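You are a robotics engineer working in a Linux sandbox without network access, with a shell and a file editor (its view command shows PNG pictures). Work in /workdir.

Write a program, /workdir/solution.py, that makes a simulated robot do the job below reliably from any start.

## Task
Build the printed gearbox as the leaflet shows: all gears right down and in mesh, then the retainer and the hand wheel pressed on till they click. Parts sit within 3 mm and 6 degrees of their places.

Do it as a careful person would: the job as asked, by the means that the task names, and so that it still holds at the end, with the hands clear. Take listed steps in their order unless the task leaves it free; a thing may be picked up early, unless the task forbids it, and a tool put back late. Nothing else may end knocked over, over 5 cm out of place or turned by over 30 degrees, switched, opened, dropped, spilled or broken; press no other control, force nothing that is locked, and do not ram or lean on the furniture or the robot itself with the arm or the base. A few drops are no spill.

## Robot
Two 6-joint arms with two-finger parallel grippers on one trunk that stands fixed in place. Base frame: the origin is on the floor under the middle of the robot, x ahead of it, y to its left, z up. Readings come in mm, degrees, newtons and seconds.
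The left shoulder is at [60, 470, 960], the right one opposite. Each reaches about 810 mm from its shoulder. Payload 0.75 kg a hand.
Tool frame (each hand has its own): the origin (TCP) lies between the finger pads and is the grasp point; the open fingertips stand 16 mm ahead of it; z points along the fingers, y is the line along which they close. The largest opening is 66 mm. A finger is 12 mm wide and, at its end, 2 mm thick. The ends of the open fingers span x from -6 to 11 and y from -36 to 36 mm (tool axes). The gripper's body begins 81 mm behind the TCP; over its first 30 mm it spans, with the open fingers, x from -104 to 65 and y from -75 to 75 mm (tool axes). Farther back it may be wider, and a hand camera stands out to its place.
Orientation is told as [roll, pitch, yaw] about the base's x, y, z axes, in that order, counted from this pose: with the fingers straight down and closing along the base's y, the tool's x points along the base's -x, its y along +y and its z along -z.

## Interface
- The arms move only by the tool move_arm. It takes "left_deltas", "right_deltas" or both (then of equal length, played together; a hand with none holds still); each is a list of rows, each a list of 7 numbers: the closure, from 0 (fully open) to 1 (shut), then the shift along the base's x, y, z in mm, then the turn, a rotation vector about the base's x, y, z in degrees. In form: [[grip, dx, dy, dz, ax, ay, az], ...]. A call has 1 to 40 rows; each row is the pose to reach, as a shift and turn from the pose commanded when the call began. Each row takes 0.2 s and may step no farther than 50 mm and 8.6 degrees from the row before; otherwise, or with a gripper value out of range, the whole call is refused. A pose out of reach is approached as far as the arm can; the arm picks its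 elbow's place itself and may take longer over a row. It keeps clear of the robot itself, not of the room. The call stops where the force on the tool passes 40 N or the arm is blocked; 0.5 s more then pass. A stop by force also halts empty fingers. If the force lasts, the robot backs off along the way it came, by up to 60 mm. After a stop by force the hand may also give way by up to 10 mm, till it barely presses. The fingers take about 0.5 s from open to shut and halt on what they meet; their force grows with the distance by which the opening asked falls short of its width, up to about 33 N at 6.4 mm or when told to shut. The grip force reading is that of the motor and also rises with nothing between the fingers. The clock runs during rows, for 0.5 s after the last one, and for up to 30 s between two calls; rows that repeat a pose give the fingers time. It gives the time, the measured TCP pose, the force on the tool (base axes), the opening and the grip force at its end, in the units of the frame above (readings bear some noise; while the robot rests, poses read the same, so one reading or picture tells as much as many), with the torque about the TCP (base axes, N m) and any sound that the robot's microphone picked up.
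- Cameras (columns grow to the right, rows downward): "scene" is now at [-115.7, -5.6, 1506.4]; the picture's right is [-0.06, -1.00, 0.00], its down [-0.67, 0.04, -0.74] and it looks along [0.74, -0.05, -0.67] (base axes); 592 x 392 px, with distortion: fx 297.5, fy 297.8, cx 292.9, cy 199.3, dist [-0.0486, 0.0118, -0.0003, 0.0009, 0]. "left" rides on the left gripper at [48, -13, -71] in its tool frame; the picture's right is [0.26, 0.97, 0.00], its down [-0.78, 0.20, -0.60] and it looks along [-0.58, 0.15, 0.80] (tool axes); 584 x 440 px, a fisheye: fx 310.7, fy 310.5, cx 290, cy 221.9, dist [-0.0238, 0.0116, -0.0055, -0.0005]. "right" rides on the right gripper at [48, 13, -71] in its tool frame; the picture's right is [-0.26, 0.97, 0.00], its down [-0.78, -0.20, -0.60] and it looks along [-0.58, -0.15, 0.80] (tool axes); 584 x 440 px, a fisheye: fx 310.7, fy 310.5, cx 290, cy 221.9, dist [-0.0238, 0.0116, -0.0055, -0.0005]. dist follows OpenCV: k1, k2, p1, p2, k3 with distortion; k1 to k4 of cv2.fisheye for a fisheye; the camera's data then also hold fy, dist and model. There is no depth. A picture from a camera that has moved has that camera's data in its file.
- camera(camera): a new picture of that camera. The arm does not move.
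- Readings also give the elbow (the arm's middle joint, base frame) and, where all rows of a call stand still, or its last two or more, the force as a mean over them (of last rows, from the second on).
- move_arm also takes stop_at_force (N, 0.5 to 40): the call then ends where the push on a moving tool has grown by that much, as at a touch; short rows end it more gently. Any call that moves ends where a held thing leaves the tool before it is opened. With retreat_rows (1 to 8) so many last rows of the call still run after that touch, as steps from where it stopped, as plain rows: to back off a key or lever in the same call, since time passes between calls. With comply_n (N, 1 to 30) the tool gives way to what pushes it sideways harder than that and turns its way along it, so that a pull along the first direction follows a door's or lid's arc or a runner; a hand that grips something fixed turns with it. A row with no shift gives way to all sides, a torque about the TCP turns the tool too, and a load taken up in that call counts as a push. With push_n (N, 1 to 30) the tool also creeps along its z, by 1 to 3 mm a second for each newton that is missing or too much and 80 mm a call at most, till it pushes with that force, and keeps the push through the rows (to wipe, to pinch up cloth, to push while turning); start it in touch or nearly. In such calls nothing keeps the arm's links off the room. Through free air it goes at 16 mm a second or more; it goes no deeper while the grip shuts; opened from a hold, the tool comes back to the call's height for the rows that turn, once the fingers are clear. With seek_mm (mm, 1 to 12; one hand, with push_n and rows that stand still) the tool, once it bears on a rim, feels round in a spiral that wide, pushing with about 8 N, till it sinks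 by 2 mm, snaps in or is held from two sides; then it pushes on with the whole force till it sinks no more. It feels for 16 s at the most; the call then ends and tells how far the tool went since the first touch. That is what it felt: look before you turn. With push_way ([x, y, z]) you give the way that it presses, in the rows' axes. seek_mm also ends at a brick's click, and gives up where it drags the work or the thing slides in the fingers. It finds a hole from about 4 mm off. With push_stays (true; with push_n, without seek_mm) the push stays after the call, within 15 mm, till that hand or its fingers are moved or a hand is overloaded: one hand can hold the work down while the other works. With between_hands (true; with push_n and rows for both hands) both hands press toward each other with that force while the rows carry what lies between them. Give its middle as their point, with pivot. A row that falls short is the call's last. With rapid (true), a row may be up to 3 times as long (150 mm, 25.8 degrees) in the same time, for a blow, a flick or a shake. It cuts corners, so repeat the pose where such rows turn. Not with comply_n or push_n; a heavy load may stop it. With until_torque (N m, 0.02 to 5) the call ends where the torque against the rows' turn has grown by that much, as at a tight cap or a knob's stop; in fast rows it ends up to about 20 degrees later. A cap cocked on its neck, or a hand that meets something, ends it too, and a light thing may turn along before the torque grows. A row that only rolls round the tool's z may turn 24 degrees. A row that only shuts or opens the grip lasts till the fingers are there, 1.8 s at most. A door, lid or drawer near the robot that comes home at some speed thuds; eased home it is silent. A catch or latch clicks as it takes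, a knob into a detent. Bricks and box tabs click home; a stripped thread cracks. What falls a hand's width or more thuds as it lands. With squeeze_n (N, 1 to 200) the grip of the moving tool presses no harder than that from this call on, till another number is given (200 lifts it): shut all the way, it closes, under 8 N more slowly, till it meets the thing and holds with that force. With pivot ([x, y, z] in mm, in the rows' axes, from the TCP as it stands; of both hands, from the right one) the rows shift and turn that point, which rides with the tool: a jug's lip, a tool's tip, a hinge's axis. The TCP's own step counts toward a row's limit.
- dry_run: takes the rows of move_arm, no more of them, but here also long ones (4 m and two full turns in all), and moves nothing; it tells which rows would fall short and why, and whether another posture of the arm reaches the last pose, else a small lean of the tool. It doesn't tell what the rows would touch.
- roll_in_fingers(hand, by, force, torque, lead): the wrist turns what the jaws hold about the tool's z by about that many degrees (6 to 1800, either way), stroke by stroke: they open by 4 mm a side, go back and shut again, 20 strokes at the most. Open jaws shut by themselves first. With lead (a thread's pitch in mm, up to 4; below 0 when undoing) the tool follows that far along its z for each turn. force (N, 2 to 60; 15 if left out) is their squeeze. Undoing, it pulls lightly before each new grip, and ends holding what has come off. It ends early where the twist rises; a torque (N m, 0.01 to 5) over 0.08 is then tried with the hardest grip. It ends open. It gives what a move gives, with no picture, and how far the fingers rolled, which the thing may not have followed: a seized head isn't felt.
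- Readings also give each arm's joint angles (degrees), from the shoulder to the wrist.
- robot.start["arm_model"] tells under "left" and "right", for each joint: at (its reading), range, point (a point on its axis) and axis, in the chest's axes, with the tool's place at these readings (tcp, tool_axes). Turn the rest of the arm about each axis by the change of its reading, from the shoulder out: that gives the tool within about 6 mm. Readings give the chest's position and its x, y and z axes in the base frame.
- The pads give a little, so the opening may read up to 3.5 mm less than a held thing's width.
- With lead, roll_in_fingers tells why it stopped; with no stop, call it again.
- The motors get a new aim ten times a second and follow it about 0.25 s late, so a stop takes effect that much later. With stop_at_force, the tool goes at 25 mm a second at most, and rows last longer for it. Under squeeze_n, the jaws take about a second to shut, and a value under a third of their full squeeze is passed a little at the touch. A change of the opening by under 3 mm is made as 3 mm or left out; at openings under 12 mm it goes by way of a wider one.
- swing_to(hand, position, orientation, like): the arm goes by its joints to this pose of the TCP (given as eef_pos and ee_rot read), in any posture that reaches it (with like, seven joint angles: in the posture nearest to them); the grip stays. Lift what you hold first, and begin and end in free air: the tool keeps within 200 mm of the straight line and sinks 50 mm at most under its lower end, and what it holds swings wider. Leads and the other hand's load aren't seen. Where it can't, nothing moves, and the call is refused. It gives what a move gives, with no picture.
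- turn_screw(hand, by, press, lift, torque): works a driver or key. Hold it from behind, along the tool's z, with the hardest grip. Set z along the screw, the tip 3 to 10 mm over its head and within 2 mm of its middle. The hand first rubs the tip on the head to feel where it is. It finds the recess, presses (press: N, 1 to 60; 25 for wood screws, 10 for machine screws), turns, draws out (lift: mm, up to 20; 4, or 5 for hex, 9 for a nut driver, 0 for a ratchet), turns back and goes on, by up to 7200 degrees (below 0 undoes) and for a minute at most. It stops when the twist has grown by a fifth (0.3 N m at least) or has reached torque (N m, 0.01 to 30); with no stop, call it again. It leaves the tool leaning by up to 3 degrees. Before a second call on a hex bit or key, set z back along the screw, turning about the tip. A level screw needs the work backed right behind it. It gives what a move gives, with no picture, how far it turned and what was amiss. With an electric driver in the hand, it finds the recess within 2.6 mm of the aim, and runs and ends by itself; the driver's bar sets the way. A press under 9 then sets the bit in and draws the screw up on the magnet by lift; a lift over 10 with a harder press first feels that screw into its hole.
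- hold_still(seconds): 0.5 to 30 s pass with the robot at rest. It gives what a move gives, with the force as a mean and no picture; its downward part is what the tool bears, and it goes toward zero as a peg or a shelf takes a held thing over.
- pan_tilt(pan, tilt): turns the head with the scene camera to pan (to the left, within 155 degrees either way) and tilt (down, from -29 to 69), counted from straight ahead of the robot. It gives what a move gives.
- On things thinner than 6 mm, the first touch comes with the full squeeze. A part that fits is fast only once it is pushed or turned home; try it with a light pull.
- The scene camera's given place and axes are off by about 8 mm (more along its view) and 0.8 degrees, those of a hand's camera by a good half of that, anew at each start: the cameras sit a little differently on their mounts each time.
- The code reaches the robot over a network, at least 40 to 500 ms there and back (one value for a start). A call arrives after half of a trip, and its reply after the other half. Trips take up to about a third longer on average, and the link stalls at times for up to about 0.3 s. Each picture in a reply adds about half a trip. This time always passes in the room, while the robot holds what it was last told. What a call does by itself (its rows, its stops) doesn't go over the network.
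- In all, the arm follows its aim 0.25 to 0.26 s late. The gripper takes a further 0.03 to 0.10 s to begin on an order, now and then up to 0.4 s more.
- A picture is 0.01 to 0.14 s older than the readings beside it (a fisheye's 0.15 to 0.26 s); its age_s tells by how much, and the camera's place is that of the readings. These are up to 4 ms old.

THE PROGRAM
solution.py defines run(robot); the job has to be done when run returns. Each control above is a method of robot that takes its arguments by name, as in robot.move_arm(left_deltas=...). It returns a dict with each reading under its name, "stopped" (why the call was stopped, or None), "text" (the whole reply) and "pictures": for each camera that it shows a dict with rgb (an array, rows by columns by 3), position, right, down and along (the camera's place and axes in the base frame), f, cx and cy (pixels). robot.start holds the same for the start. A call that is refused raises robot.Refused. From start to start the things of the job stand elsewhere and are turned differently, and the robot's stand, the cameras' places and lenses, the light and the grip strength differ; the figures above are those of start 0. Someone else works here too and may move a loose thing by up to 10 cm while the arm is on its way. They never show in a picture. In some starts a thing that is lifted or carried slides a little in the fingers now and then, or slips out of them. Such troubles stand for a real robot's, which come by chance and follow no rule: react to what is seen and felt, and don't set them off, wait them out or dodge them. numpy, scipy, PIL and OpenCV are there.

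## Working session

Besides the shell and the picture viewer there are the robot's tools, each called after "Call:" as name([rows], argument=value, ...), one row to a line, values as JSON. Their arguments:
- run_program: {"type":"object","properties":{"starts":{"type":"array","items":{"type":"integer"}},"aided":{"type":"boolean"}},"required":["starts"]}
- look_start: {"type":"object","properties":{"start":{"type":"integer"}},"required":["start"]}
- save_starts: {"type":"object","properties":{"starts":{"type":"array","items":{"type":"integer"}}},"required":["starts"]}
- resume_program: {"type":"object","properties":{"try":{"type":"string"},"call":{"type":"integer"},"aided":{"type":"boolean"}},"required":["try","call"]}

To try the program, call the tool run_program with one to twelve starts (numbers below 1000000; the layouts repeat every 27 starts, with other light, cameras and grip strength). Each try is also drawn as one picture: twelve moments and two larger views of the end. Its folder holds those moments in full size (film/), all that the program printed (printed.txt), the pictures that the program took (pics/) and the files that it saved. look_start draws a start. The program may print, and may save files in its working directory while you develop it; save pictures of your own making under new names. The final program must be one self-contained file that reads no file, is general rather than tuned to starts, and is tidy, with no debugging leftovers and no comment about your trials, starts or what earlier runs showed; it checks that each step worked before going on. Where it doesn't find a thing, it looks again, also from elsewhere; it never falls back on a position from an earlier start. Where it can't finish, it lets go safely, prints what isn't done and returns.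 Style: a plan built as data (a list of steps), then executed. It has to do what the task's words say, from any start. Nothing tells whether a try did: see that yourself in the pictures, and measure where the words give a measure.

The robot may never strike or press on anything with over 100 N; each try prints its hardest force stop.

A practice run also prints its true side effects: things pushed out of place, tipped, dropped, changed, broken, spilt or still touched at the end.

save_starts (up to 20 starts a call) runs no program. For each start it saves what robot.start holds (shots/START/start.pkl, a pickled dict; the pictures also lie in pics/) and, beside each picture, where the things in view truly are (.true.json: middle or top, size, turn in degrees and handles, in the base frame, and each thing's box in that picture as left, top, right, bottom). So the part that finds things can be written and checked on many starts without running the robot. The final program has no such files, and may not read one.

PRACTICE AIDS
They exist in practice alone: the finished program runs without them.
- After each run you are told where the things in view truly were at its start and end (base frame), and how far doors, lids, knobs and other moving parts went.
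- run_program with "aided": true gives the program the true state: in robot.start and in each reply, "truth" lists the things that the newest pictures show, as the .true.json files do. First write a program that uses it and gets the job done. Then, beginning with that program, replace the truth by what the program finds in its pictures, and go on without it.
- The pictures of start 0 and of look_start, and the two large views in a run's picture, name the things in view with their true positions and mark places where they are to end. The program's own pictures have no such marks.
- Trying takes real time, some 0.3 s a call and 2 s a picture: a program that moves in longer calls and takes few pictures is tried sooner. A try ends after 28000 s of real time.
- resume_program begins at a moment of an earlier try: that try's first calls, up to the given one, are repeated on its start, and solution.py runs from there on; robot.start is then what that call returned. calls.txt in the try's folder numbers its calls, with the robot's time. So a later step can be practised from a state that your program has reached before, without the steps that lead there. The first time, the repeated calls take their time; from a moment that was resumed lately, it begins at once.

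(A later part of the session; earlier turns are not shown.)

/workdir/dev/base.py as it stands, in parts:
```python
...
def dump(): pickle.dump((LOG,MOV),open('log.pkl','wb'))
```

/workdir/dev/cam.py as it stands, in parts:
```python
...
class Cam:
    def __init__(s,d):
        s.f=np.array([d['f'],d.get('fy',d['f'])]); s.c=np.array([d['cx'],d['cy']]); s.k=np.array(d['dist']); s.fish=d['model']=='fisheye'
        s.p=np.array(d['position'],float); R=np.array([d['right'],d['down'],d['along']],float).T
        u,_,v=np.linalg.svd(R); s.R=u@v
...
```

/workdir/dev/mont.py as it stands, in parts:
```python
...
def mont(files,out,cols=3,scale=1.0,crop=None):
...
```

View /workdir/v/a.png

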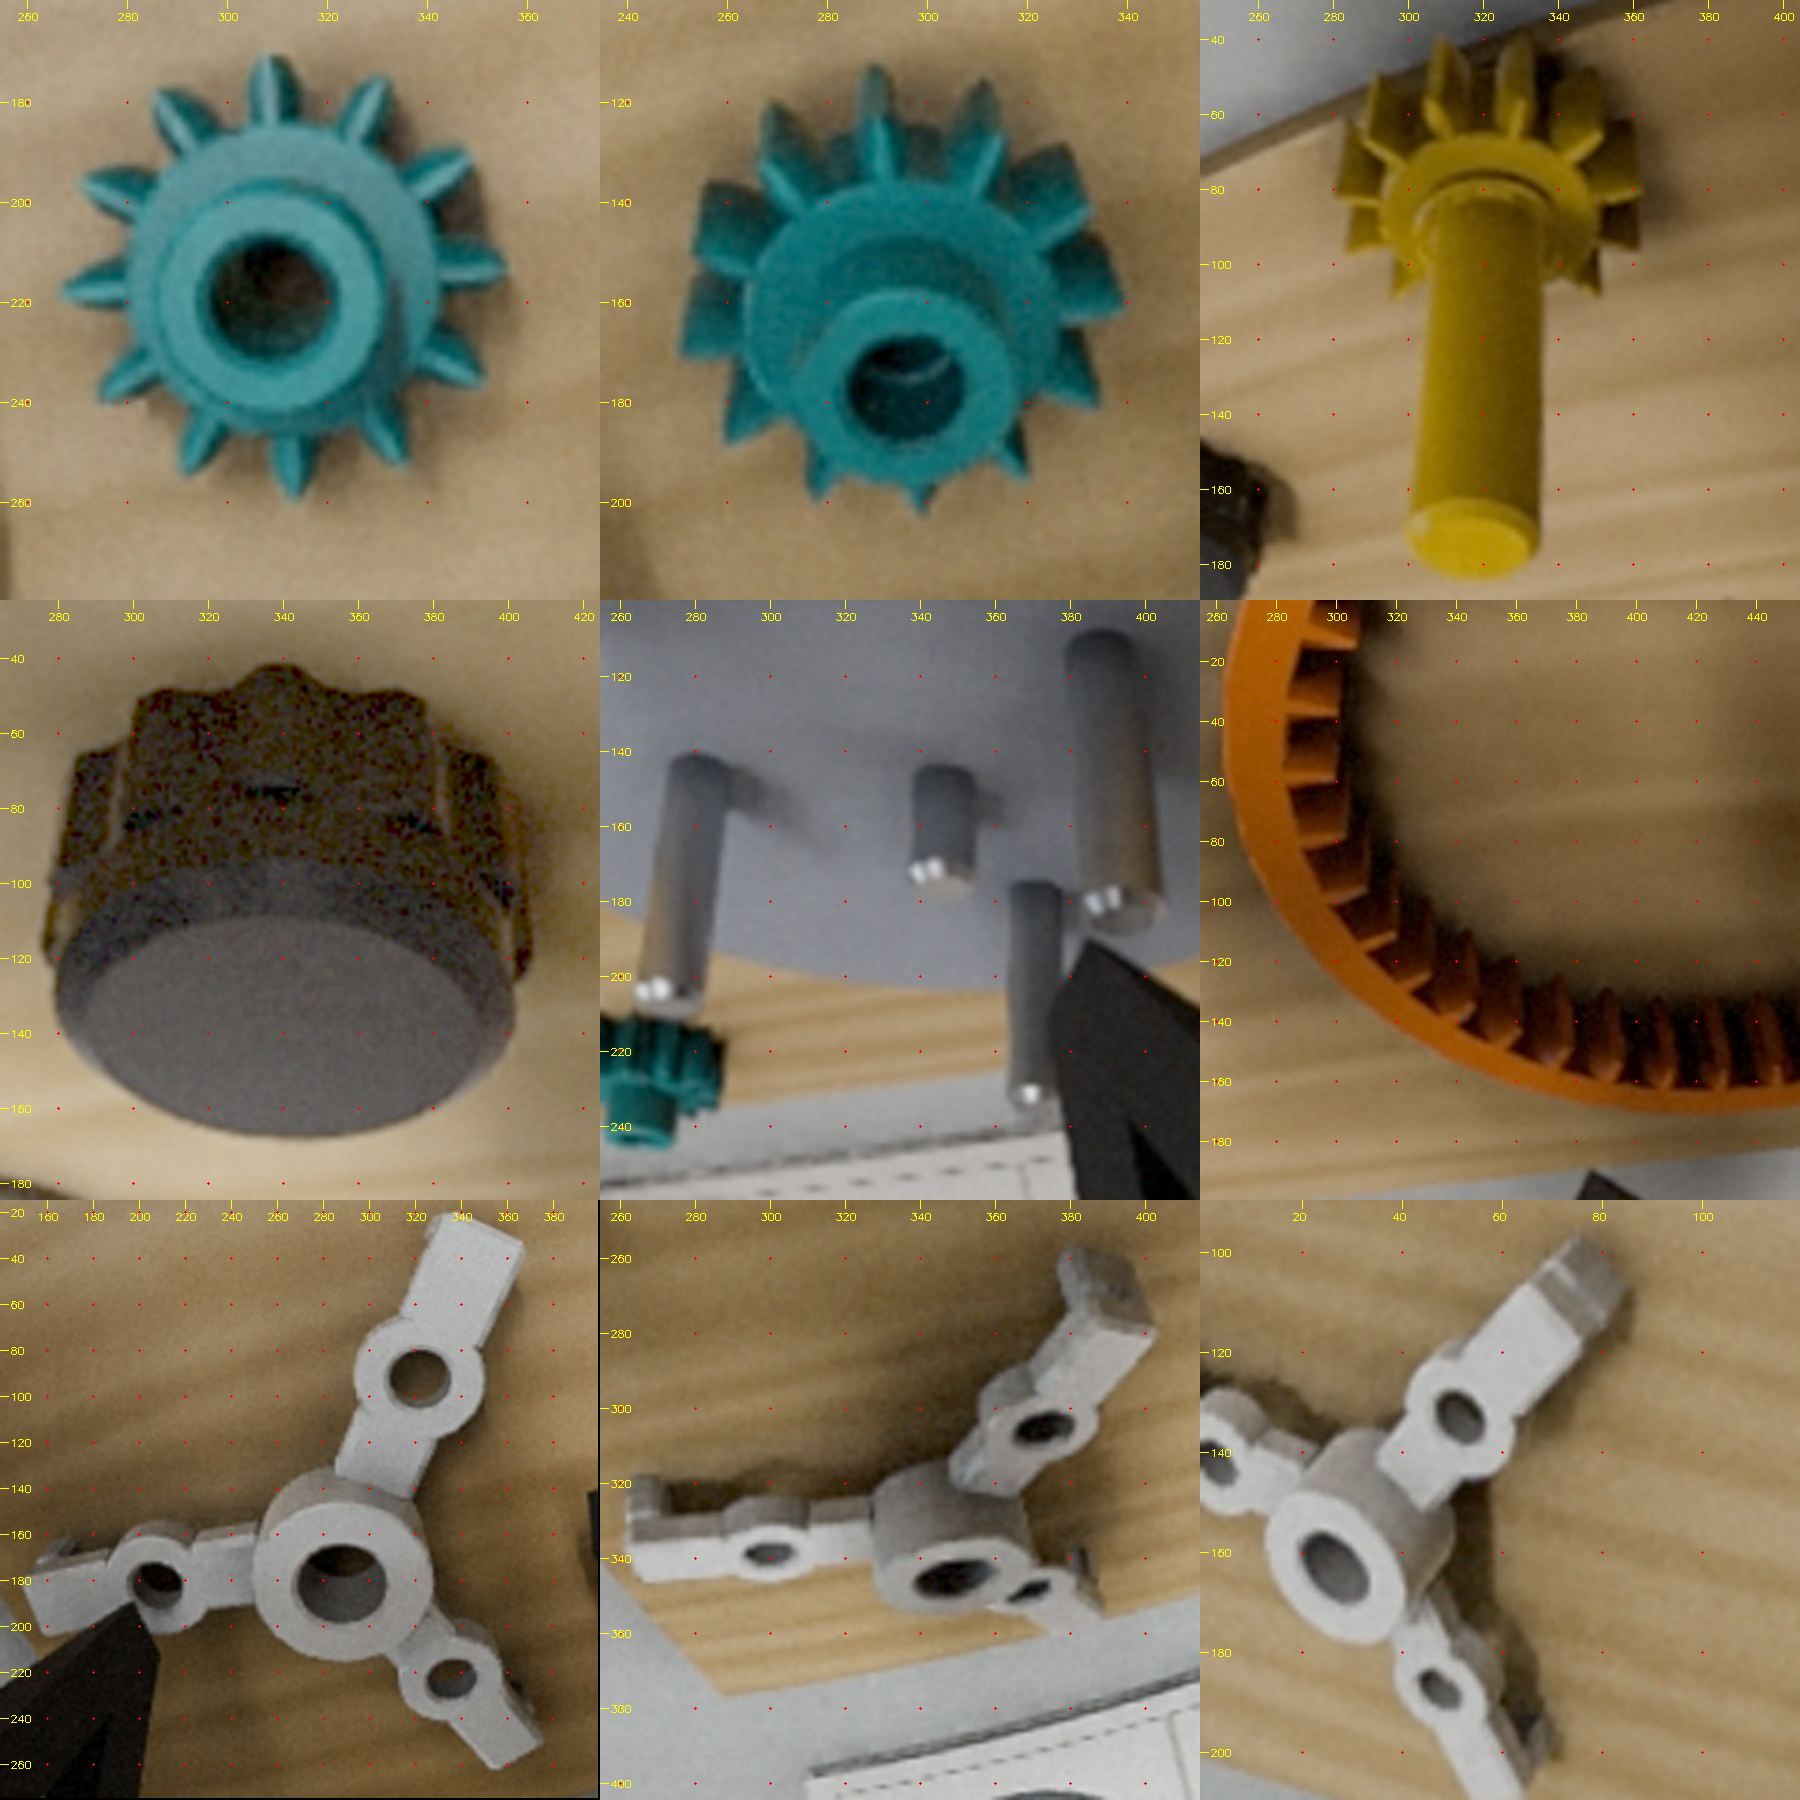

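```bash
mkdir -p /workdir/src; cd /workdir/src; cat > a_geom.py <<'EOF'
import itertools
from dataclasses import dataclass, field

import cv2
import numpy as np
from scipy.optimize import least_squares
from scipy.spatial import ConvexHull, cKDTree
from scipy.spatial.transform import Rotation

# ---------------------------------------------------------------- geometry (mm, degrees)

UP = np.array([0.0, 0.0, 1.0])


def unit(v):
    return v / (np.linalg.norm(v, axis=-1, keepdims=True) + 1e-12)


def wrap(angle, period=360.0):
    return (angle + period / 2) % period - period / 2


def turn(x=0.0, y=0.0, z=0.0):
    """The rotation matrix of a rotation vector."""
    return cv2.Rodrigues(np.radians([x, y, z]))[0]


def turn_vector(rot):
    return Rotation.from_matrix(rot).as_rotvec(degrees=True)


def frame(rot=None, at=(0.0, 0.0, 0.0)):
    pose = np.eye(4)
    if rot is not None:
        pose[:3, :3] = rot
    pose[:3, 3] = at
    return pose


def inverse(pose):
    return frame(pose[:3, :3].T, -pose[:3, :3].T @ pose[:3, 3])


def apply(pose, points):
    return points @ pose[:3, :3].T + pose[:3, 3]


def shifted(pose, by):
    return frame(at=by) @ pose


def spun(pose, angle):
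    """The pose turned about its own z."""
    return pose @ frame(turn(z=angle))


def twist(step):
    """The pose of a shift and a rotation vector."""
    return frame(turn(*step[3:]), step[:3])


def untwist(pose):
    return np.r_[pose[:3, 3], turn_vector(pose[:3, :3])]


def bearing(v):
    return np.degrees(np.arctan2(v[1], v[0]))


def direction(angle):
    return np.array([np.cos(np.radians(angle)), np.sin(np.radians(angle)), 0.0])


def angle_between(a, b):
    return np.degrees(np.arccos(np.clip(unit(a) @ unit(b), -1, 1)))


def swing(a, b):
    """The least rotation that takes direction a to b."""
    return turn(*unit(np.cross(a, b)) * angle_between(a, b))


EOF
cat > b_shape.py <<'EOF'
# ---------------------------------------------------------------- shapes


def lathe(*profile, x=0.0):
    """Corners of a convex round solid, from its (radius, height) pairs."""
    count = 72 if profile[0][0] > 30 else 36
    a = np.arange(count) * 2 * np.pi / count
    return np.vstack([np.c_[x + r * np.cos(a), r * np.sin(a), np.full(count, z)] for r, z in profile])


def rod(radius, low, high, x=0.0):
    return lathe((radius, low), (radius, high), x=x)


def block(xs, ys, zs):
    return np.array(list(itertools.product(xs, ys, zs)), float)


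def mirrored(*corners):
    """Corners of a solid that is the same on both sides of y = 0."""
    corners = np.array(corners, float)
    return np.vstack([corners, corners * [1, -1, 1]])


def around(count, *solids):
    return [s @ turn(z=360 * k / count).T for k in range(count) for s in solids]


class Shape:
    """Convex solids less convex holes: their edges to match in pictures, and voxels to cast rays at."""

    CELL = 0.5

    def __init__(self, solids, holes=(), period=360.0, spacing=1.0):
        self.period = period
        hulls = [ConvexHull(s) for s in [*solids, *holes]]
        self.planes = [np.unique(h.equations.round(6), axis=0) for h in hulls]
        self.boxes = [(h.min_bound - 0.01, h.max_bound + 0.01) for h in hulls]
        self.adds = [True] * len(solids) + [False] * len(holes)
        corners = np.vstack(solids)
        self.low, self.high = corners.min(0), corners.max(0)
        self.middle = (self.low + self.high) / 2 * [period == 360, period == 360, 1]
        self.radius = np.linalg.norm(corners - self.middle, axis=1).max()
        self.corners = corners[ConvexHull(corners).vertices]
        self._fill_voxels()
        self._trace_edges(hulls, spacing)

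    def contains(self, points):
        inside = np.zeros(len(points), bool)
        for planes, (low, high), add in zip(self.planes, self.boxes, self.adds):
            near = np.flatnonzero(((points >= low) & (points <= high)).all(1))
            for part in np.array_split(near, len(near) // 20000 + 1):
                inside[part[(points[part] @ planes[:, :3].T + planes[:, 3]).max(1) < 0]] = add
        return inside

    def _fill_voxels(self):
        self.origin = self.low - 2 * self.CELL
        self.voxels = np.zeros(np.ceil((self.high - self.origin) / self.CELL).astype(int) + 2, bool)
        axes = [self.origin[i] + (np.arange(n) + 0.5) * self.CELL for i, n in enumerate(self.voxels.shape)]
        for planes, (low, high), add in zip(self.planes, self.boxes, self.adds):
            spans = tuple(slice(*np.searchsorted(a, [lo, hi])) for a, lo, hi in zip(axes, low, high))
            x, y, z = np.meshgrid(*[a[s] for a, s in zip(axes, spans)], indexing="ij", sparse=True)
            inside = np.ones(self.voxels[spans].shape, bool)
            for a, b, c, d in planes:
                inside &= a * x + b * y + d < -c * z
            self.voxels[spans][inside] = add
        inner = self.voxels.copy()
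        for axis, step in itertools.product(range(3), (1, -1)):
            inner &= np.roll(self.voxels, step, axis)
        skin = self.origin + (np.argwhere(self.voxels & ~inner) + 0.5) * self.CELL
        self.skin = skin[np.unique((skin // 2).astype(int), axis=0, return_index=True)[1]]

    def _trace_edges(self, hulls, spacing):
        rows = []
        for hull in hulls:
            for face, (corners, others) in enumerate(zip(hull.simplices, hull.neighbors)):
                for k in np.flatnonzero(others > face):
                    n1, n2 = hull.equations[face, :3], hull.equations[others[k], :3]
                    if n1 @ n2 < 0.9999:
                        a, b = hull.points[np.delete(corners, k)]
                        count = max(1, round(np.linalg.norm(b - a) / spacing))
                        rows += [np.r_[a + (b - a) * (i + 0.5) / count, unit(b - a), n1, n2] for i in range(count)]
        point, along, n1, n2 = np.split(np.array(rows), 4, axis=1)
        a = (np.arange(16) + 0.5) * np.pi / 8
        ring = n1[:, None] * np.cos(a)[:, None] + np.cross(along, n1)[:, None] * np.sin(a)[:, None]
        free = ~self.contains((point[:, None] + 0.25 * ring).reshape(-1, 3)).reshape(-1, 16)
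        open_count = free.sum(1)
        sharp = (n1 * n2).sum(1) < 0.85
        outward = unit((ring * free[..., None]).sum(1))
        crease = sharp & (open_count > 1) & (open_count < 15) & (open_count != 8)
        limb = ~sharp & (np.abs(open_count - 8) <= 1) & ((outward * n1).sum(1) > 0.8)
        keep = crease | limb
        self.point, self.along, self.n1, self.n2 = point[keep], along[keep], n1[keep], n2[keep]
        self.outward, self.limb = outward[keep], limb[keep]

    def blocks(self, eye, rays, lengths):
        """Which rays from the eye meet the shape within their length (all in the shape's frame)."""
        with np.errstate(divide="ignore", invalid="ignore"):
            t1, t2 = (self.low - eye) / rays, (self.high - eye) / rays
        enter = np.maximum(np.minimum(t1, t2).max(1), 0)
        leave = np.minimum(np.maximum(t1, t2).min(1), lengths)
        through = np.flatnonzero(leave > enter)
        hit = np.zeros(len(rays), bool)
        if len(through):
            span = (leave - enter)[through]
            t = enter[through, None] + span[:, None] * np.linspace(0, 1, int(span.max() / 1.2) + 3)
            cell = [((eye[i] - self.origin[i] + rays[through, i, None] * t) / self.CELL).astype(int) for i in range(3)]
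            hit[through] = self.voxels[tuple(cell)].any(1)
        return hit


EOF
cat > c_view.py <<'EOF'
# ---------------------------------------------------------------- pictures


class View:
    """A picture, its lens and the pose of its camera."""

    def __init__(self, picture, pose=None):
        self.rgb = np.asarray(picture["rgb"])[..., :3].astype(np.float32)
        self.focal = np.array([picture["f"], picture.get("fy", picture["f"])])
        self.centre = np.array([picture["cx"], picture["cy"]])
        self.dist = np.array(picture.get("dist", np.zeros(5)), float)
        self.fisheye = picture.get("model") == "fisheye"
        axes = np.array([picture[k] for k in ("right", "down", "along")], float).T
        self.pose = frame(Rotation.from_matrix(axes).as_matrix(), picture["position"]) if pose is None else pose
        self.size = np.array(self.rgb.shape[1::-1])
        self.smooth = cv2.GaussianBlur(self.rgb, (0, 0), 0.6)

    def _bend(self, t):
        k, t2 = self.dist, t * t
        return 1 + t2 * (k[0] + t2 * (k[1] + t2 * (k[2] + t2 * k[3]) if self.fisheye else k[1] + t2 * k[4]))

    def project(self, local):
        """Pixels of points in the camera's frame."""
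        r = np.hypot(local[..., 0], local[..., 1]) + 1e-9
        t = np.arctan2(r, local[..., 2]) if self.fisheye else r / np.maximum(local[..., 2], 1e-6)
        t = np.minimum(t, 1.5)
        return local[..., :2] * (t * self._bend(t) / r)[..., None] * self.focal + self.centre

    def pixel(self, points):
        return self.project(apply(inverse(self.pose), points))

    def ray(self, pixels):
        """Directions, in the base frame, of the rays through these pixels."""
        m = (np.asarray(pixels, float) - self.centre) / self.focal
        t = r = np.linalg.norm(m, axis=-1, keepdims=True) + 1e-9
        for _ in range(8):
            t = r / self._bend(t)
        t = t if self.fisheye else np.arctan(t)
        return np.concatenate([m / r * np.sin(t), np.cos(t)], axis=-1) @ self.pose[:3, :3].T

    def on_level(self, pixels, height):
        rays = self.ray(pixels)
        return self.pose[:3, 3] + rays * (height - self.pose[2, 3]) / np.minimum(rays[..., 2:], -1e-3)

    def shows(self, pixels, border=3):
        inside = ((pixels > border) & (pixels < self.size - 1 - border)).all(-1)
        return inside & (np.linalg.norm((pixels - self.centre) / self.focal, axis=-1) < (1.0 if self.fisheye else 2))

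    def sample(self, image, pixels):
        return cv2.remap(image, pixels.astype(np.float32), None, cv2.INTER_LINEAR, borderMode=cv2.BORDER_REPLICATE)


@dataclass(eq=False)
class Body:
    """A shape at a pose. With a doubt (shifts, turns along its own axes) its pose is open to fitting."""

    shape: Shape
    pose: np.ndarray
    doubt: tuple = None
    held: bool = False  # the pose is told in the camera's frame
    used: bool = True  # else it only hides what lies behind it
    match: float = 0.0  # the share of its edges in sight that the picture confirms
    seen: int = 0

    def local(self, view):
        return self.pose if self.held else inverse(view.pose) @ self.pose


def edges_in_sight(view, body, bodies, most=700):
    """Indices of the body's edge points that the camera can see."""
    shape, pose = body.shape, body.local(view)
    sight = shape.point - inverse(pose)[:3, 3]
    facing = (sight * shape.n1).sum(1) * (sight * shape.n2).sum(1)
    index = np.flatnonzero((~shape.limb | (facing < 0)) & (np.abs((unit(sight) * shape.along).sum(1)) < 0.95))
    index = index[view.shows(view.project(apply(pose, shape.point[index])))]
    index = index[:: len(index) // (2 * most) + 1]
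    for other in bodies:
        into = inverse(other.local(view))
        lifted = apply(into @ pose, shape.point[index] + 0.6 * shape.outward[index]) - into[:3, 3]
        lengths = np.linalg.norm(lifted, axis=1)
        index = index[~other.shape.blocks(into[:3, 3], lifted / lengths[:, None], lengths - 1.0)]
    return index


def edge_normals(view, pose, shape, index):
    points = apply(pose, shape.point[index])
    pixels = view.project(points)
    tangent = unit(view.project(points + 0.1 * shape.along[index] @ pose[:3, :3].T) - pixels)
    return points, pixels, tangent, tangent[:, ::-1] * [1, -1]


def nearest_edges(view, pixels, tangent, normal, reach):
    """How far along each normal the likeliest edge of the picture lies, and its strength from 0 to 1."""
    steps = np.arange(-np.ceil(2 * reach) - 2, np.ceil(2 * reach) + 2.5, 0.5)
    lines = pixels[:, None] + normal[:, None] * steps[:, None]
    colour = sum(view.sample(view.smooth, lines + k * tangent[:, None]) for k in (-1, 0, 1)) / 3
    change, mean = colour[:, 2:] - colour[:, :-2], colour[:, 1:-1] + 12
    level = np.sqrt(colour.mean((1, 2)) / 100 + 0.2)[:, None]
    shade = (change * unit(mean)).sum(2)
    tint = np.maximum((change**2).sum(2) - shade**2, 0)
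    slope = np.sqrt(shade**2 + 4 * tint) / level
    left, mid, right = slope[:, :-2], slope[:, 1:-1], slope[:, 2:]
    strength = mid**2 / (mid**2 + 9.0**2)
    merit = ((mid >= left) & (mid > right)) * strength * np.sqrt(np.sqrt(mid)) * np.exp(-0.5 * (steps[2:-2] / reach) ** 2)
    best = np.arange(len(pixels)), merit.argmax(1)
    between = 0.25 * (left - right)[best] / np.minimum((left - 2 * mid + right)[best], -1e-6)
    return steps[2:-2][best[1]] + np.clip(between, -0.25, 0.25), strength[best] * (merit[best] > 0)


def fit(view, bodies, doubt=None, reaches=(5, 4, 3, 2, 1.5, 1.5, 1.2, 1.2)):
    """Moves the doubtful bodies, and the camera if it has a doubt, till the bodies' edges match the picture."""
    used = [b for b in bodies if b.used]
    free = [(b, b.pose, np.array(b.doubt, float)) for b in used if b.doubt is not None]
    if doubt is not None:
        free.append((view, view.pose, np.array(doubt, float)))
    column = {id(thing): slice(6 * k, 6 * k + 6) for k, (thing, _, _) in enumerate(free)}
    for stage, reach in enumerate(reaches):
        if stage % 3 == 0:
            sight = {b: edges_in_sight(view, b, bodies) for b in used}
        rows, offsets, strengths = [], [], []
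        for body, index in sight.items():
            body.seen, body.match = len(index), 0.0
            if not len(index):
                continue
            pose = body.local(view)
            points, pixels, tangent, normal = edge_normals(view, pose, body.shape, index)
            offset, strength = nearest_edges(view, pixels, tangent, normal, reach)
            body.match = float(np.mean(strength * np.exp(-0.5 * (offset / 0.8) ** 2)))
            pull = np.stack([((view.project(points + 0.01 * e) - pixels) * normal).sum(1) * 100 for e in np.eye(3)], 1)
            row = np.zeros((len(index), 6 * len(free)))
            if id(body) in column:
                own = pull @ pose[:3, :3]
                row[:, column[id(body)]] = np.c_[own, np.radians(np.cross(body.shape.point[index], own))]
            if id(view) in column and not body.held:
                row[:, column[id(view)]] = -np.c_[pull, np.radians(np.cross(points, pull))]
            rows.append(row), offsets.append(offset), strengths.append(strength)
        if not rows or not free:
            return
        rows, offsets, strengths = np.vstack(rows), np.concatenate(offsets), np.concatenate(strengths)
        stiffness = np.concatenate([d**-2 for _, _, d in free])
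        moved = np.concatenate([untwist(inverse(start) @ thing.pose) for thing, start, _ in free])
        step = np.zeros(len(moved))
        for spread in (reach, 0.6 * reach, 0.4 * reach):
            weight = strengths / (1 + ((offsets - rows @ step) / spread) ** 2) ** 1.5 / max(1.5, reach) ** 2
            normal_matrix = rows.T @ (rows * weight[:, None]) + np.diag(stiffness)
            step = np.linalg.solve(normal_matrix, rows.T @ (weight * offsets) - stiffness * moved)
        for thing, _, _ in free:
            thing.pose = thing.pose @ twist(step[column[id(thing)]])


EOF
cd ..; cat > dev/shapes.py <<'EOF'
from lib import *
P0=dict(plate=6.,pin_r=4.,pin_top=42.,mid_top=20.,pin_ch=1.,pin_d=30.,plate_r=61.,
 g_h=12.,g_root=12.,g_tip=17.,g_w0=1.75,g_w1=1.4,g_r1=15.,g_w2=0.45,g_roof=1.8,g_top=12.,g_bot=0.,hub_r=8.,hub_top=24.,bore=4.6,
 s_r=6.,s_top=58.,s_ch=1.,s_cr=7.,s_ct=16.,
 r_out=54.,r_in=48.,r_tip=43.,r_h=14.,r_w0=1.8,r_w1=0.6,r_roof=1.8,
 w_r=15.5,w_top=19.,w_ch=2.,w_rib=14.,w_rr=3.,w_rt=14.,
 t_hub=12.,t_top=25.5,t_bore=6.7,t_a0=10.,t_a1=15.,t_aw=5.,t_end=54.,t_boss=8.,t_hole=4.2,t_b1=15.5,t_b0=9.5,t_h0=9.5,t_foot=48.,t_fw=4.5)
def mk(name,**kw):
    p=type('P',(),{**P0,**kw})
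    def teeth():
        return around(12,mirrored((p.g_root-.5,p.g_w0,p.g_bot),(p.g_r1,p.g_w1,p.g_bot),(p.g_tip,p.g_w2,p.g_bot),
           (p.g_root-.5,p.g_w0,p.g_top-p.g_roof),(p.g_r1,p.g_w1,p.g_top-p.g_roof),(p.g_tip,p.g_w2,p.g_top-p.g_roof),(p.g_root-.5,0,p.g_top),(p.g_tip-.5,0,p.g_top)))
    if name=='base':
        pin=lambda top,x: lathe((p.pin_r,p.plate),(p.pin_r,top-p.pin_ch),(p.pin_r-p.pin_ch,top),x=x)
        return Shape([rod(p.plate_r,0,p.plate),pin(p.mid_top,0),*around(3,pin(p.pin_top,p.pin_d))],period=120,spacing=1.5)
    if name=='planet': return Shape([rod(p.g_root,0,p.g_h),rod(p.hub_r,p.g_h,p.hub_top),*teeth()],[rod(p.bore,-1,p.hub_top)],period=30)
    if name=='sun': return Shape([rod(p.g_root,0,p.g_h),rod(p.s_cr,p.g_h,p.s_ct),lathe((p.s_r,p.s_ct),(p.s_r,p.s_top-p.s_ch),(p.s_r-p.s_ch,p.s_top)),*teeth()],period=30)
    if name=='ring':
        t=mirrored((p.r_in+.2,p.r_w0,p.r_h),(p.r_tip,p.r_w1,p.r_h),(p.r_in+.2,p.r_w0,p.r_roof),(p.r_tip,p.r_w1,p.r_roof),(p.r_in+.2,0,0),(p.r_tip,0,0))
        return Shape([rod(p.r_out,0,p.r_h)]+around(36,t),[rod(p.r_in,0,p.r_h)],period=10,spacing=2,first=1)
    if name=='wheel': return Shape([lathe((p.w_r,0),(p.w_r,p.w_top-p.w_ch),(p.w_r-p.w_ch,p.w_top)),*around(10,rod(p.w_rr,0,p.w_rt,x=p.w_rib))],period=36)
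    if name=='retainer':
        return Shape([rod(p.t_hub,p.t_h0,p.t_top),*around(3,block((8,p.t_end),(-p.t_aw,p.t_aw),(p.t_a0,p.t_a1)),rod(p.t_boss,p.t_b0,p.t_b1,x=30),block((p.t_foot,p.t_end),(-p.t_fw,p.t_fw),(0,p.t_a0)))],
            [rod(p.t_bore,0,p.t_top),*around(3,rod(p.t_hole,0,p.t_b1,x=30))],period=120)
def draw(view,bodies,box=None,s=4,gamma=0.7,pad=12):
    im=view.rgb[...,::-1]/255; pts=[]
    for b in bodies:
        if not b.used: continue
        i=edges_in_sight(view,b,bodies,5000); pts.append(view.project(apply(b.local(view),b.shape.point[i])))
    al=np.vstack(pts)
    if box is None:
        if not len(al): box=(0,0,*view.size)
        else: box=(*np.maximum(al.min(0)-pad,0).astype(int),*np.minimum(al.max(0)+pad,view.size).astype(int))
    x0,y0,x1,y1=box
    if s>20: s=s/max(x1-x0,y1-y0)
    c=cv2.resize((im[y0:y1,x0:x1]**gamma*255).astype(np.uint8),None,fx=s,fy=s,interpolation=cv2.INTER_CUBIC)
    for u,v in al: cv2.circle(c,(int((u-x0+.5)*s),int((v-y0+.5)*s)),1 if s>2.5 else 0,(255,0,255),-1)
    return c
EOF
python3 - <<'EOF'
import re
f='/workdir/src/b_shape.py'; s=open(f).read()
s=s.replace('''def __init__(self, solids, holes=(), period=360.0, spacing=1.0):
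        self.period = period
        hulls = [ConvexHull(s) for s in [*solids, *holes]]''','''def __init__(self, solids, holes=(), period=360.0, spacing=1.0, first=None):
        first = first or len(solids)
        self.period = period
        hulls = [ConvexHull(s) for s in [*solids[:first], *holes, *solids[first:]]]''').replace("[True] * len(solids) + [False] * len(holes)","[True] * first + [False] * len(holes) + [True] * (len(solids) - first)")
open(f,'w').write(s)
EOF
cat src/a_geom.py src/b_shape.py src/c_view.py > dev/lib.py
cat > dev/t1.py <<'EOF'
import sys,pickle,time; sys.path.insert(0,'/workdir/dev')
from shapes import *; from mont import mont
np.set_printoptions(suppress=True,linewidth=200,precision=2)
t=time.time(); S={n:mk(n) for n in ['base','planet','sun','ring','wheel','retainer']}; print(time.time()-t,{n:len(s.point) for n,s in S.items()})
LOG,MOV=pickle.load(open('runs/005_start0/log.pkl','rb'))
out=[]
for i in (1,2,3,13,30,31):
    v=View(LOG[i][2]['pictures'][LOG[i][1]]); b=Body(S['base'],frame(None,[555,-10,750]))
    out.append(draw(v,[b],(0,0,584,440),1)); p0=v.pose
    t=time.time(); fit(v,[b],(10,10,10,4,4,4),(20,20,15,15,10,10,6,6,4,3,2,1.5,1.2,1.2)); print(i,time.time()-t,b.match,b.seen,untwist(inverse(p0)@v.pose))
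    out.append(draw(v,[b],None,440))
mont(out,'v/a.png',4,0.8)
EOF
python3 dev/t1.py
```

```text
1.0735104084014893 {'base': 4248, 'planet': 2040, 'sun': 3336, 'ring': 2304, 'wheel': 2740, 'retainer': 2209}
1 0.140822172164917 0.5624523116436696 865 [ 1.63 -1.12  0.07 -0.82 -1.55  4.26]
2 0.1219184398651123 0.5706311192015372 804 [ 2.56 -0.48  0.29 -0.8  -1.93  4.3 ]
3 0.12857961654663086 0.5125001864199266 933 [ 3.27 -2.85  2.23 -0.96 -1.5   4.18]
13 0.12468338012695312 0.569551548797872 861 [ 2.89 -8.16  3.8   2.32 -2.31  1.6 ]
30 0.12973284721374512 0.47698569596947604 898 [-3.4  -5.56  0.49 -0.17 -1.24  3.41]
31 0.10961604118347168 0.5170964676330445 818 [-3.82 -4.91  0.74  0.19 -1.93  3.07]
```

View /workdir/v/a.png

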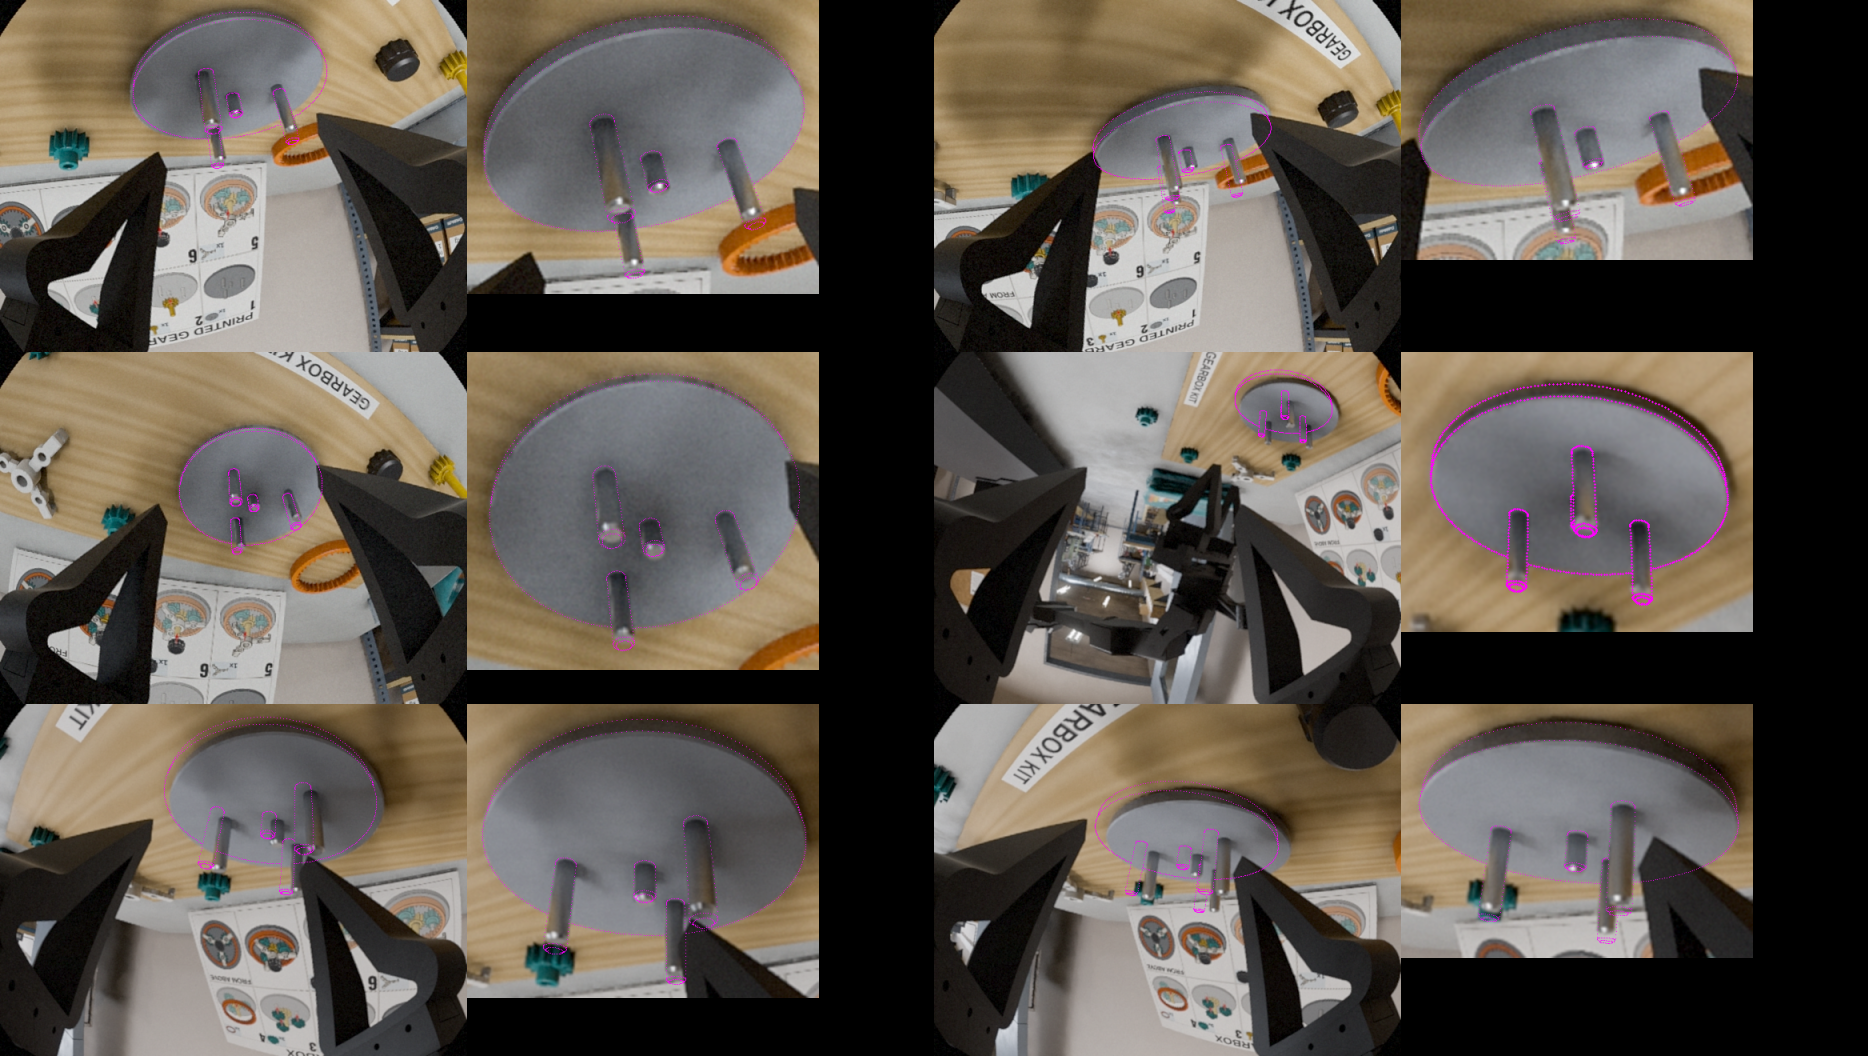

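```bash
cd /workdir; cat > dev/shapefit.py <<'EOF'
import sys,pickle,time,json; sys.path.insert(0,'/workdir/dev')
from shapes import *; from mont import mont
import shapes
np.set_printoptions(suppress=True,linewidth=200,precision=2)
def load(png):
    d=json.load(open(png[:-4]+'.json')); d['rgb']=cv2.imread(png)[...,::-1]; return View(d)
def tune(name,items,keys,sweeps=2,step=0.6,start={},doubt=(3,3,3,3,3,3)):
    """items: (view, pose, occluders)"""
    P=dict(start)
    def score(P,keep=False):
        s=mk(name,**P); tot=0
        for it in items:
            b=Body(s,it[1],doubt); fit(it[0],[b]+it[2],None,(2,1.5,1.2,1.2)); tot+=b.match
            if keep: it[1]=b.pose
        return tot/len(items)
    for sw in range(sweeps):
        for k in keys:
            v=P.get(k,P0[k]); xs=v+step*np.array([-2,-1,0,1,2.]); ys=[]
            for x in xs:
                try: ys.append(score({**P,k:x}))
                except Exception as e: ys.append(0)
            ys=np.array(ys); i=ys.argmax(); x=xs[i]
            if 0<i<4: x+=step*0.5*(ys[i-1]-ys[i+1])/min(ys[i-1]-2*ys[i]+ys[i+1],-1e-9)
            P[k]=round(float(x),2); s=score(P,True)
        print(name,P,round(s,3),flush=True); step*=0.6
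    return P
def coarse(v,shape,pose,yaws,occ=[],doubt=(10,10,10,3,3,10)):
    best=None
    for y in yaws:
        b=Body(shape,spun(pose,y),doubt); fit(v,[b]+occ,None,(12,10,8,6,4,3,2,1.5,1.2))
        if best is None or b.match>best.match: best=b
    return best
EOF
cat > dev/t2.py <<'EOF'
from shapefit import *
a='runs/004_start0/pics/'; b='runs/005_start0/pics/'
s=mk('base',pin_top=38); items=[]
for f in [b+'197_right.png',b+'199_right.png',b+'202_right.png',b+'221_left.png',b+'257_left.png',b+'259_left.png',a+'076_right.png',b+'255_left.png']:
    v=load(f); bd=Body(s,frame(None,[555,-10,750])); fit(v,[bd],(10,10,10,4,4,4),(20,20,15,15,10,10,6,6,4,3,2,1.5,1.2,1.2)); print(bd.match); items.append([v,bd.pose,[]])
P=tune('base',items,['pin_top','plate','mid_top','plate_r','pin_r','pin_ch'],3,start=dict(pin_top=38))
s=mk('base',**P)
mont([draw(v,[Body(s,p)],None,600) for v,p,_ in items[:6]],'v/a.png',3)
EOF
python3 dev/t2.py
```

```text
0.6052298391326086
0.6082373332693382
0.6254901248518103
0.6307565372924748
0.5402658004582684
0.5574656338847148
0.569688056198787
0.5978222318848446
base {'pin_top': 37.83, 'plate': 5.93, 'mid_top': 21.2, 'plate_r': 61.47, 'pin_r': 3.9, 'pin_ch': 0.93} 0.614
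base {'pin_top': 38.19, 'plate': 5.99, 'mid_top': 21.21, 'plate_r': 61.63, 'pin_r': 3.86, 'pin_ch': 0.96} 0.623
base {'pin_top': 38.38, 'plate': 6.02, 'mid_top': 21.33, 'plate_r': 62.06, 'pin_r': 3.87, 'pin_ch': 0.97} 0.629
```

View /workdir/v/a.png

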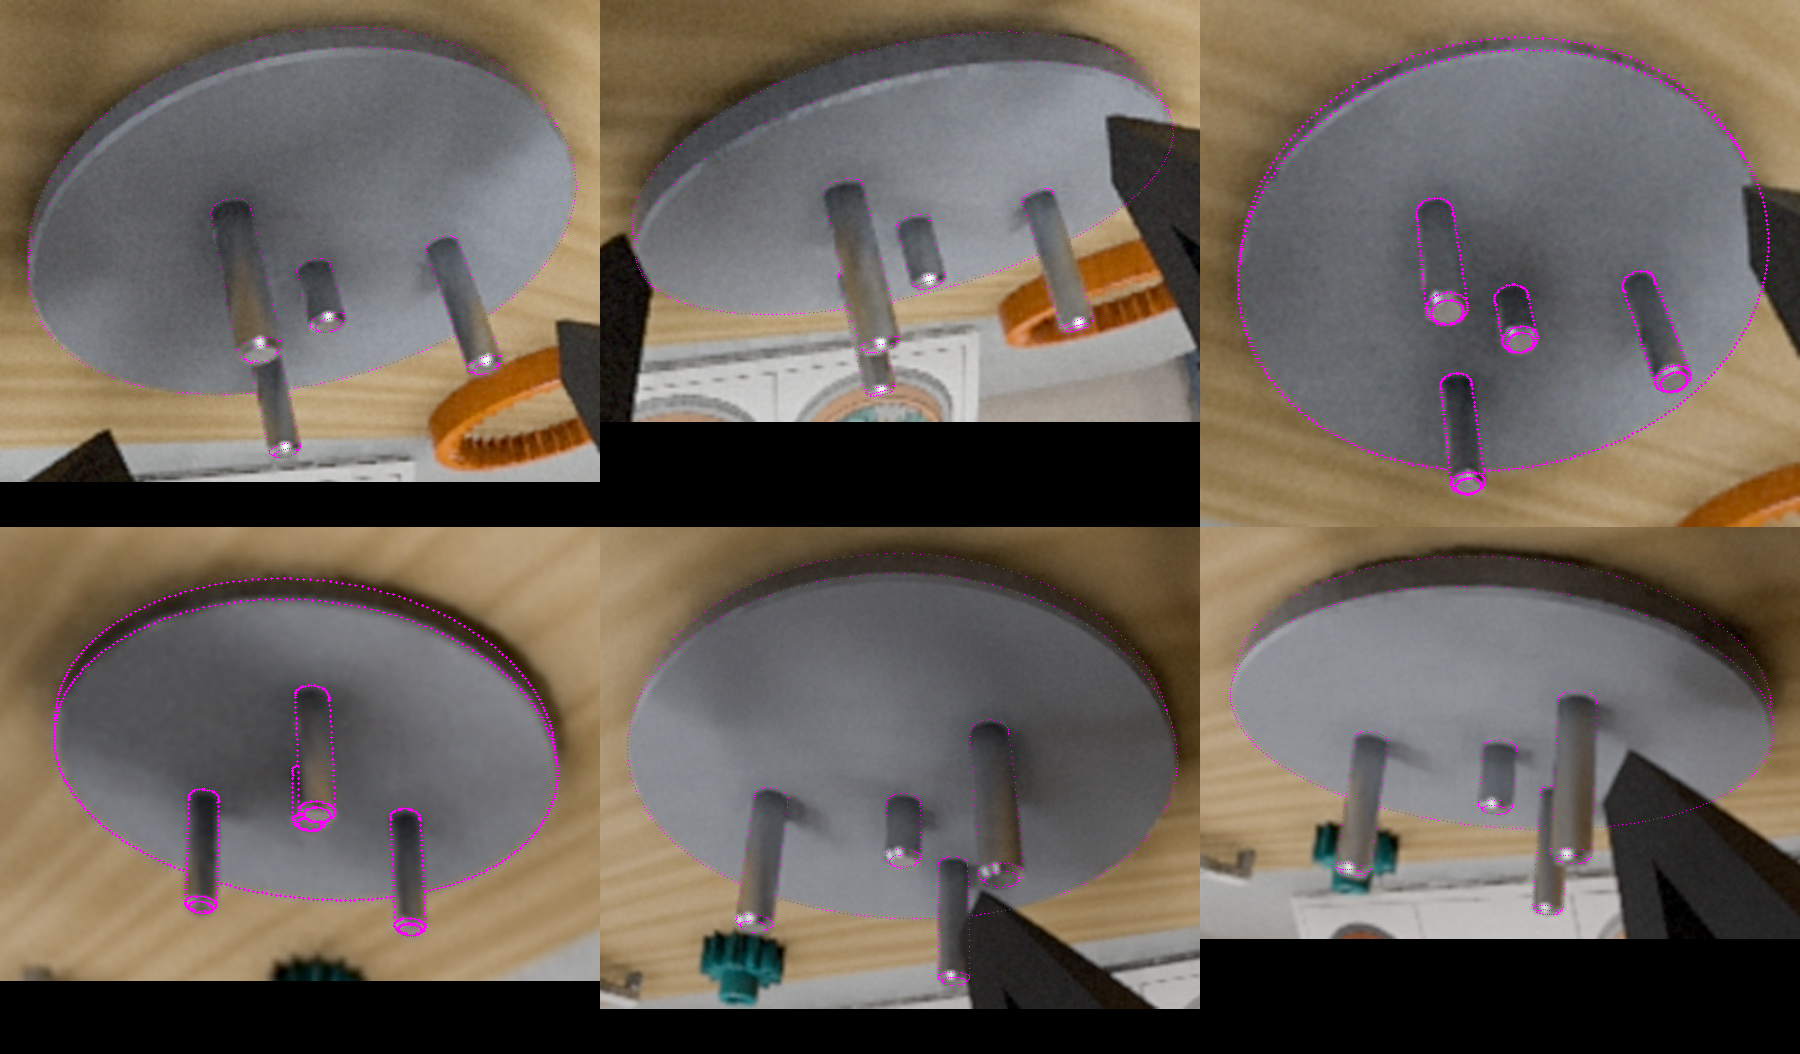

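```bash
cd /workdir; python3 - <<'EOF'
f='/workdir/dev/shapes.py'; s=open(f).read()
s=s.replace("Shape([rod(p.plate_r,0,p.plate),pin","Shape([lathe((p.plate_r,0),(p.plate_r,p.plate-p.plate_ch),(p.plate_r-p.plate_ch,p.plate)),pin").replace("P0=dict(plate=6.,pin_r=4.,pin_top=42.,mid_top=20.,","P0=dict(plate_ch=1.,plate=6.,pin_r=3.9,pin_top=38.4,mid_top=21.3,").replace("plate_r=61.","plate_r=62.")
open(f,'w').write(s)
EOF
cat > dev/t3.py <<'EOF'
from shapefit import *
a='runs/004_start0/pics/'; b='runs/005_start0/pics/'
def init(v,shape,uv,z,yaws):
    c=v.on_level(np.array(uv,float),z+shape.middle[2]); return coarse(v,shape,frame(None,c-shape.middle),yaws,doubt=(10,10,10,4,4,10))
sets={'planet':[(a+'061_right.png',(311,215)),(a+'056_right.png',(295,160)),(a+'054_right.png',(296,120)),(a+'064_right.png',(446,122)),(b+'197_right.png',(86,185)),(a+'076_right.png',(224,243)),(b+'005_right.png',(40,105))],
'sun':[(b+'238_left.png',(320,115)),(b+'240_left.png',(320,140)),(a+'007_left.png',(470,82)),(a+'014_left.png',(444,112)),(a+'011_left.png',(500,95))],
'wheel':[(b+'246_left.png',(342,105)),(a+'007_left.png',(299,98)),(a+'011_left.png',(317,75)),(b+'197_right.png',(496,74)),(b+'238_left.png',(236,170))],
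'ring':[(a+'002_left.png',(243,230)),(a+'007_left.png',(316,291)),(a+'014_left.png',(308,318)),(b+'005_right.png',(381,118)),(a+'074_right.png',(510,63)),(b+'253_left.png',(420,60))],
'retainer':[(a+'066_right.png',(288,170)),(a+'064_right.png',(275,108)),(a+'071_right.png',(285,155)),(a+'054_right.png',(340,276)),(a+'056_right.png',(346,335))]}
res={}; out=[]
for n,L in sets.items():
    s=mk(n); res[n]=[]
    for f,uv in L:
        v=load(f); bd=init(v,s,uv,750,np.arange(0,s.period,s.period/(8 if n=='retainer' else 5))); print(n,round(bd.match,2),bd.pose[:3,3],bd.pose[:3,2]); res[n].append([f,bd.pose])
        if len(res[n])<=4: out.append(draw(v,[bd],None,450))
pickle.dump(res,open('dev/items.pkl','wb'))
mont(out,'v/a.png',4,0.9)
EOF
python3 dev/t3.py
```

```text
planet 0.61 [ 474.88 -204.    751.17] [-0.02 -0.    1.  ]
planet 0.59 [ 474.48 -206.31  750.81] [-0.02  0.03  1.  ]
planet 0.66 [ 473.82 -207.66  750.19] [-0.02  0.03  1.  ]
planet 0.65 [ 621.71 -115.29  746.56] [-0.03 -0.03  1.  ]
planet 0.6 [ 634.49 -110.88  754.81] [-0.05  0.06  1.  ]
planet 0.46 [ 644.1  -116.08  747.  ] [0.   0.02 1.  ]
planet 0.61 [ 636.27 -114.68  757.54] [-0.01  0.04  1.  ]
sun 0.5 [440.03 171.62 751.05] [-0.01  0.04  1.  ]
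sun 0.53 [442.95 174.5  751.2 ] [-0.03  0.04  1.  ]
sun 0.59 [434.89 166.19 749.  ] [ 0.03 -0.01  1.  ]
sun 0.6 [435.55 165.26 749.23] [0.03 0.   1.  ]
sun 0.5 [433.45 172.33 748.16] [-0.02 -0.06  1.  ]
wheel 0.4 [483.07  94.24 749.38] [0.06 0.01 1.  ]
wheel 0.47 [477.5   88.72 749.6 ] [-0.07 -0.08  0.99]
wheel 0.5 [478.54  94.75 742.73] [0.05 0.04 1.  ]
wheel 0.61 [472.91  83.86 736.47] [-0.02  0.08  1.  ]
wheel 0.59 [486.    92.73 748.87] [0.03 0.02 1.  ]
ring 0.67 [624.95 141.08 740.35] [0.04 0.04 1.  ]
ring 0.29 [610.99 140.24 749.75] [0.01 0.03 1.  ]
ring 0.33 [617.94 140.38 746.19] [-0.    0.04  1.  ]
ring 0.61 [625.14 144.73 736.84] [-0.02  0.07  1.  ]
ring 0.51 [616.45 137.31 737.41] [-0.05  0.04  1.  ]
ring 0.29 [590.1  177.12 748.56] [ 0.05 -0.06  1.  ]
retainer 0.41 [ 593.28 -210.72  748.25] [-0.01  0.01  1.  ]
retainer 0.42 [ 590.07 -214.08  749.12] [-0.01  0.04  1.  ]
retainer 0.37 [ 590.7  -213.18  743.49] [-0.    0.06  1.  ]
retainer 0.54 [ 592.05 -203.66  746.08] [-0.01  0.02  1.  ]
retainer 0.54 [ 591.92 -201.96  746.94] [-0.    0.01  1.  ]
```

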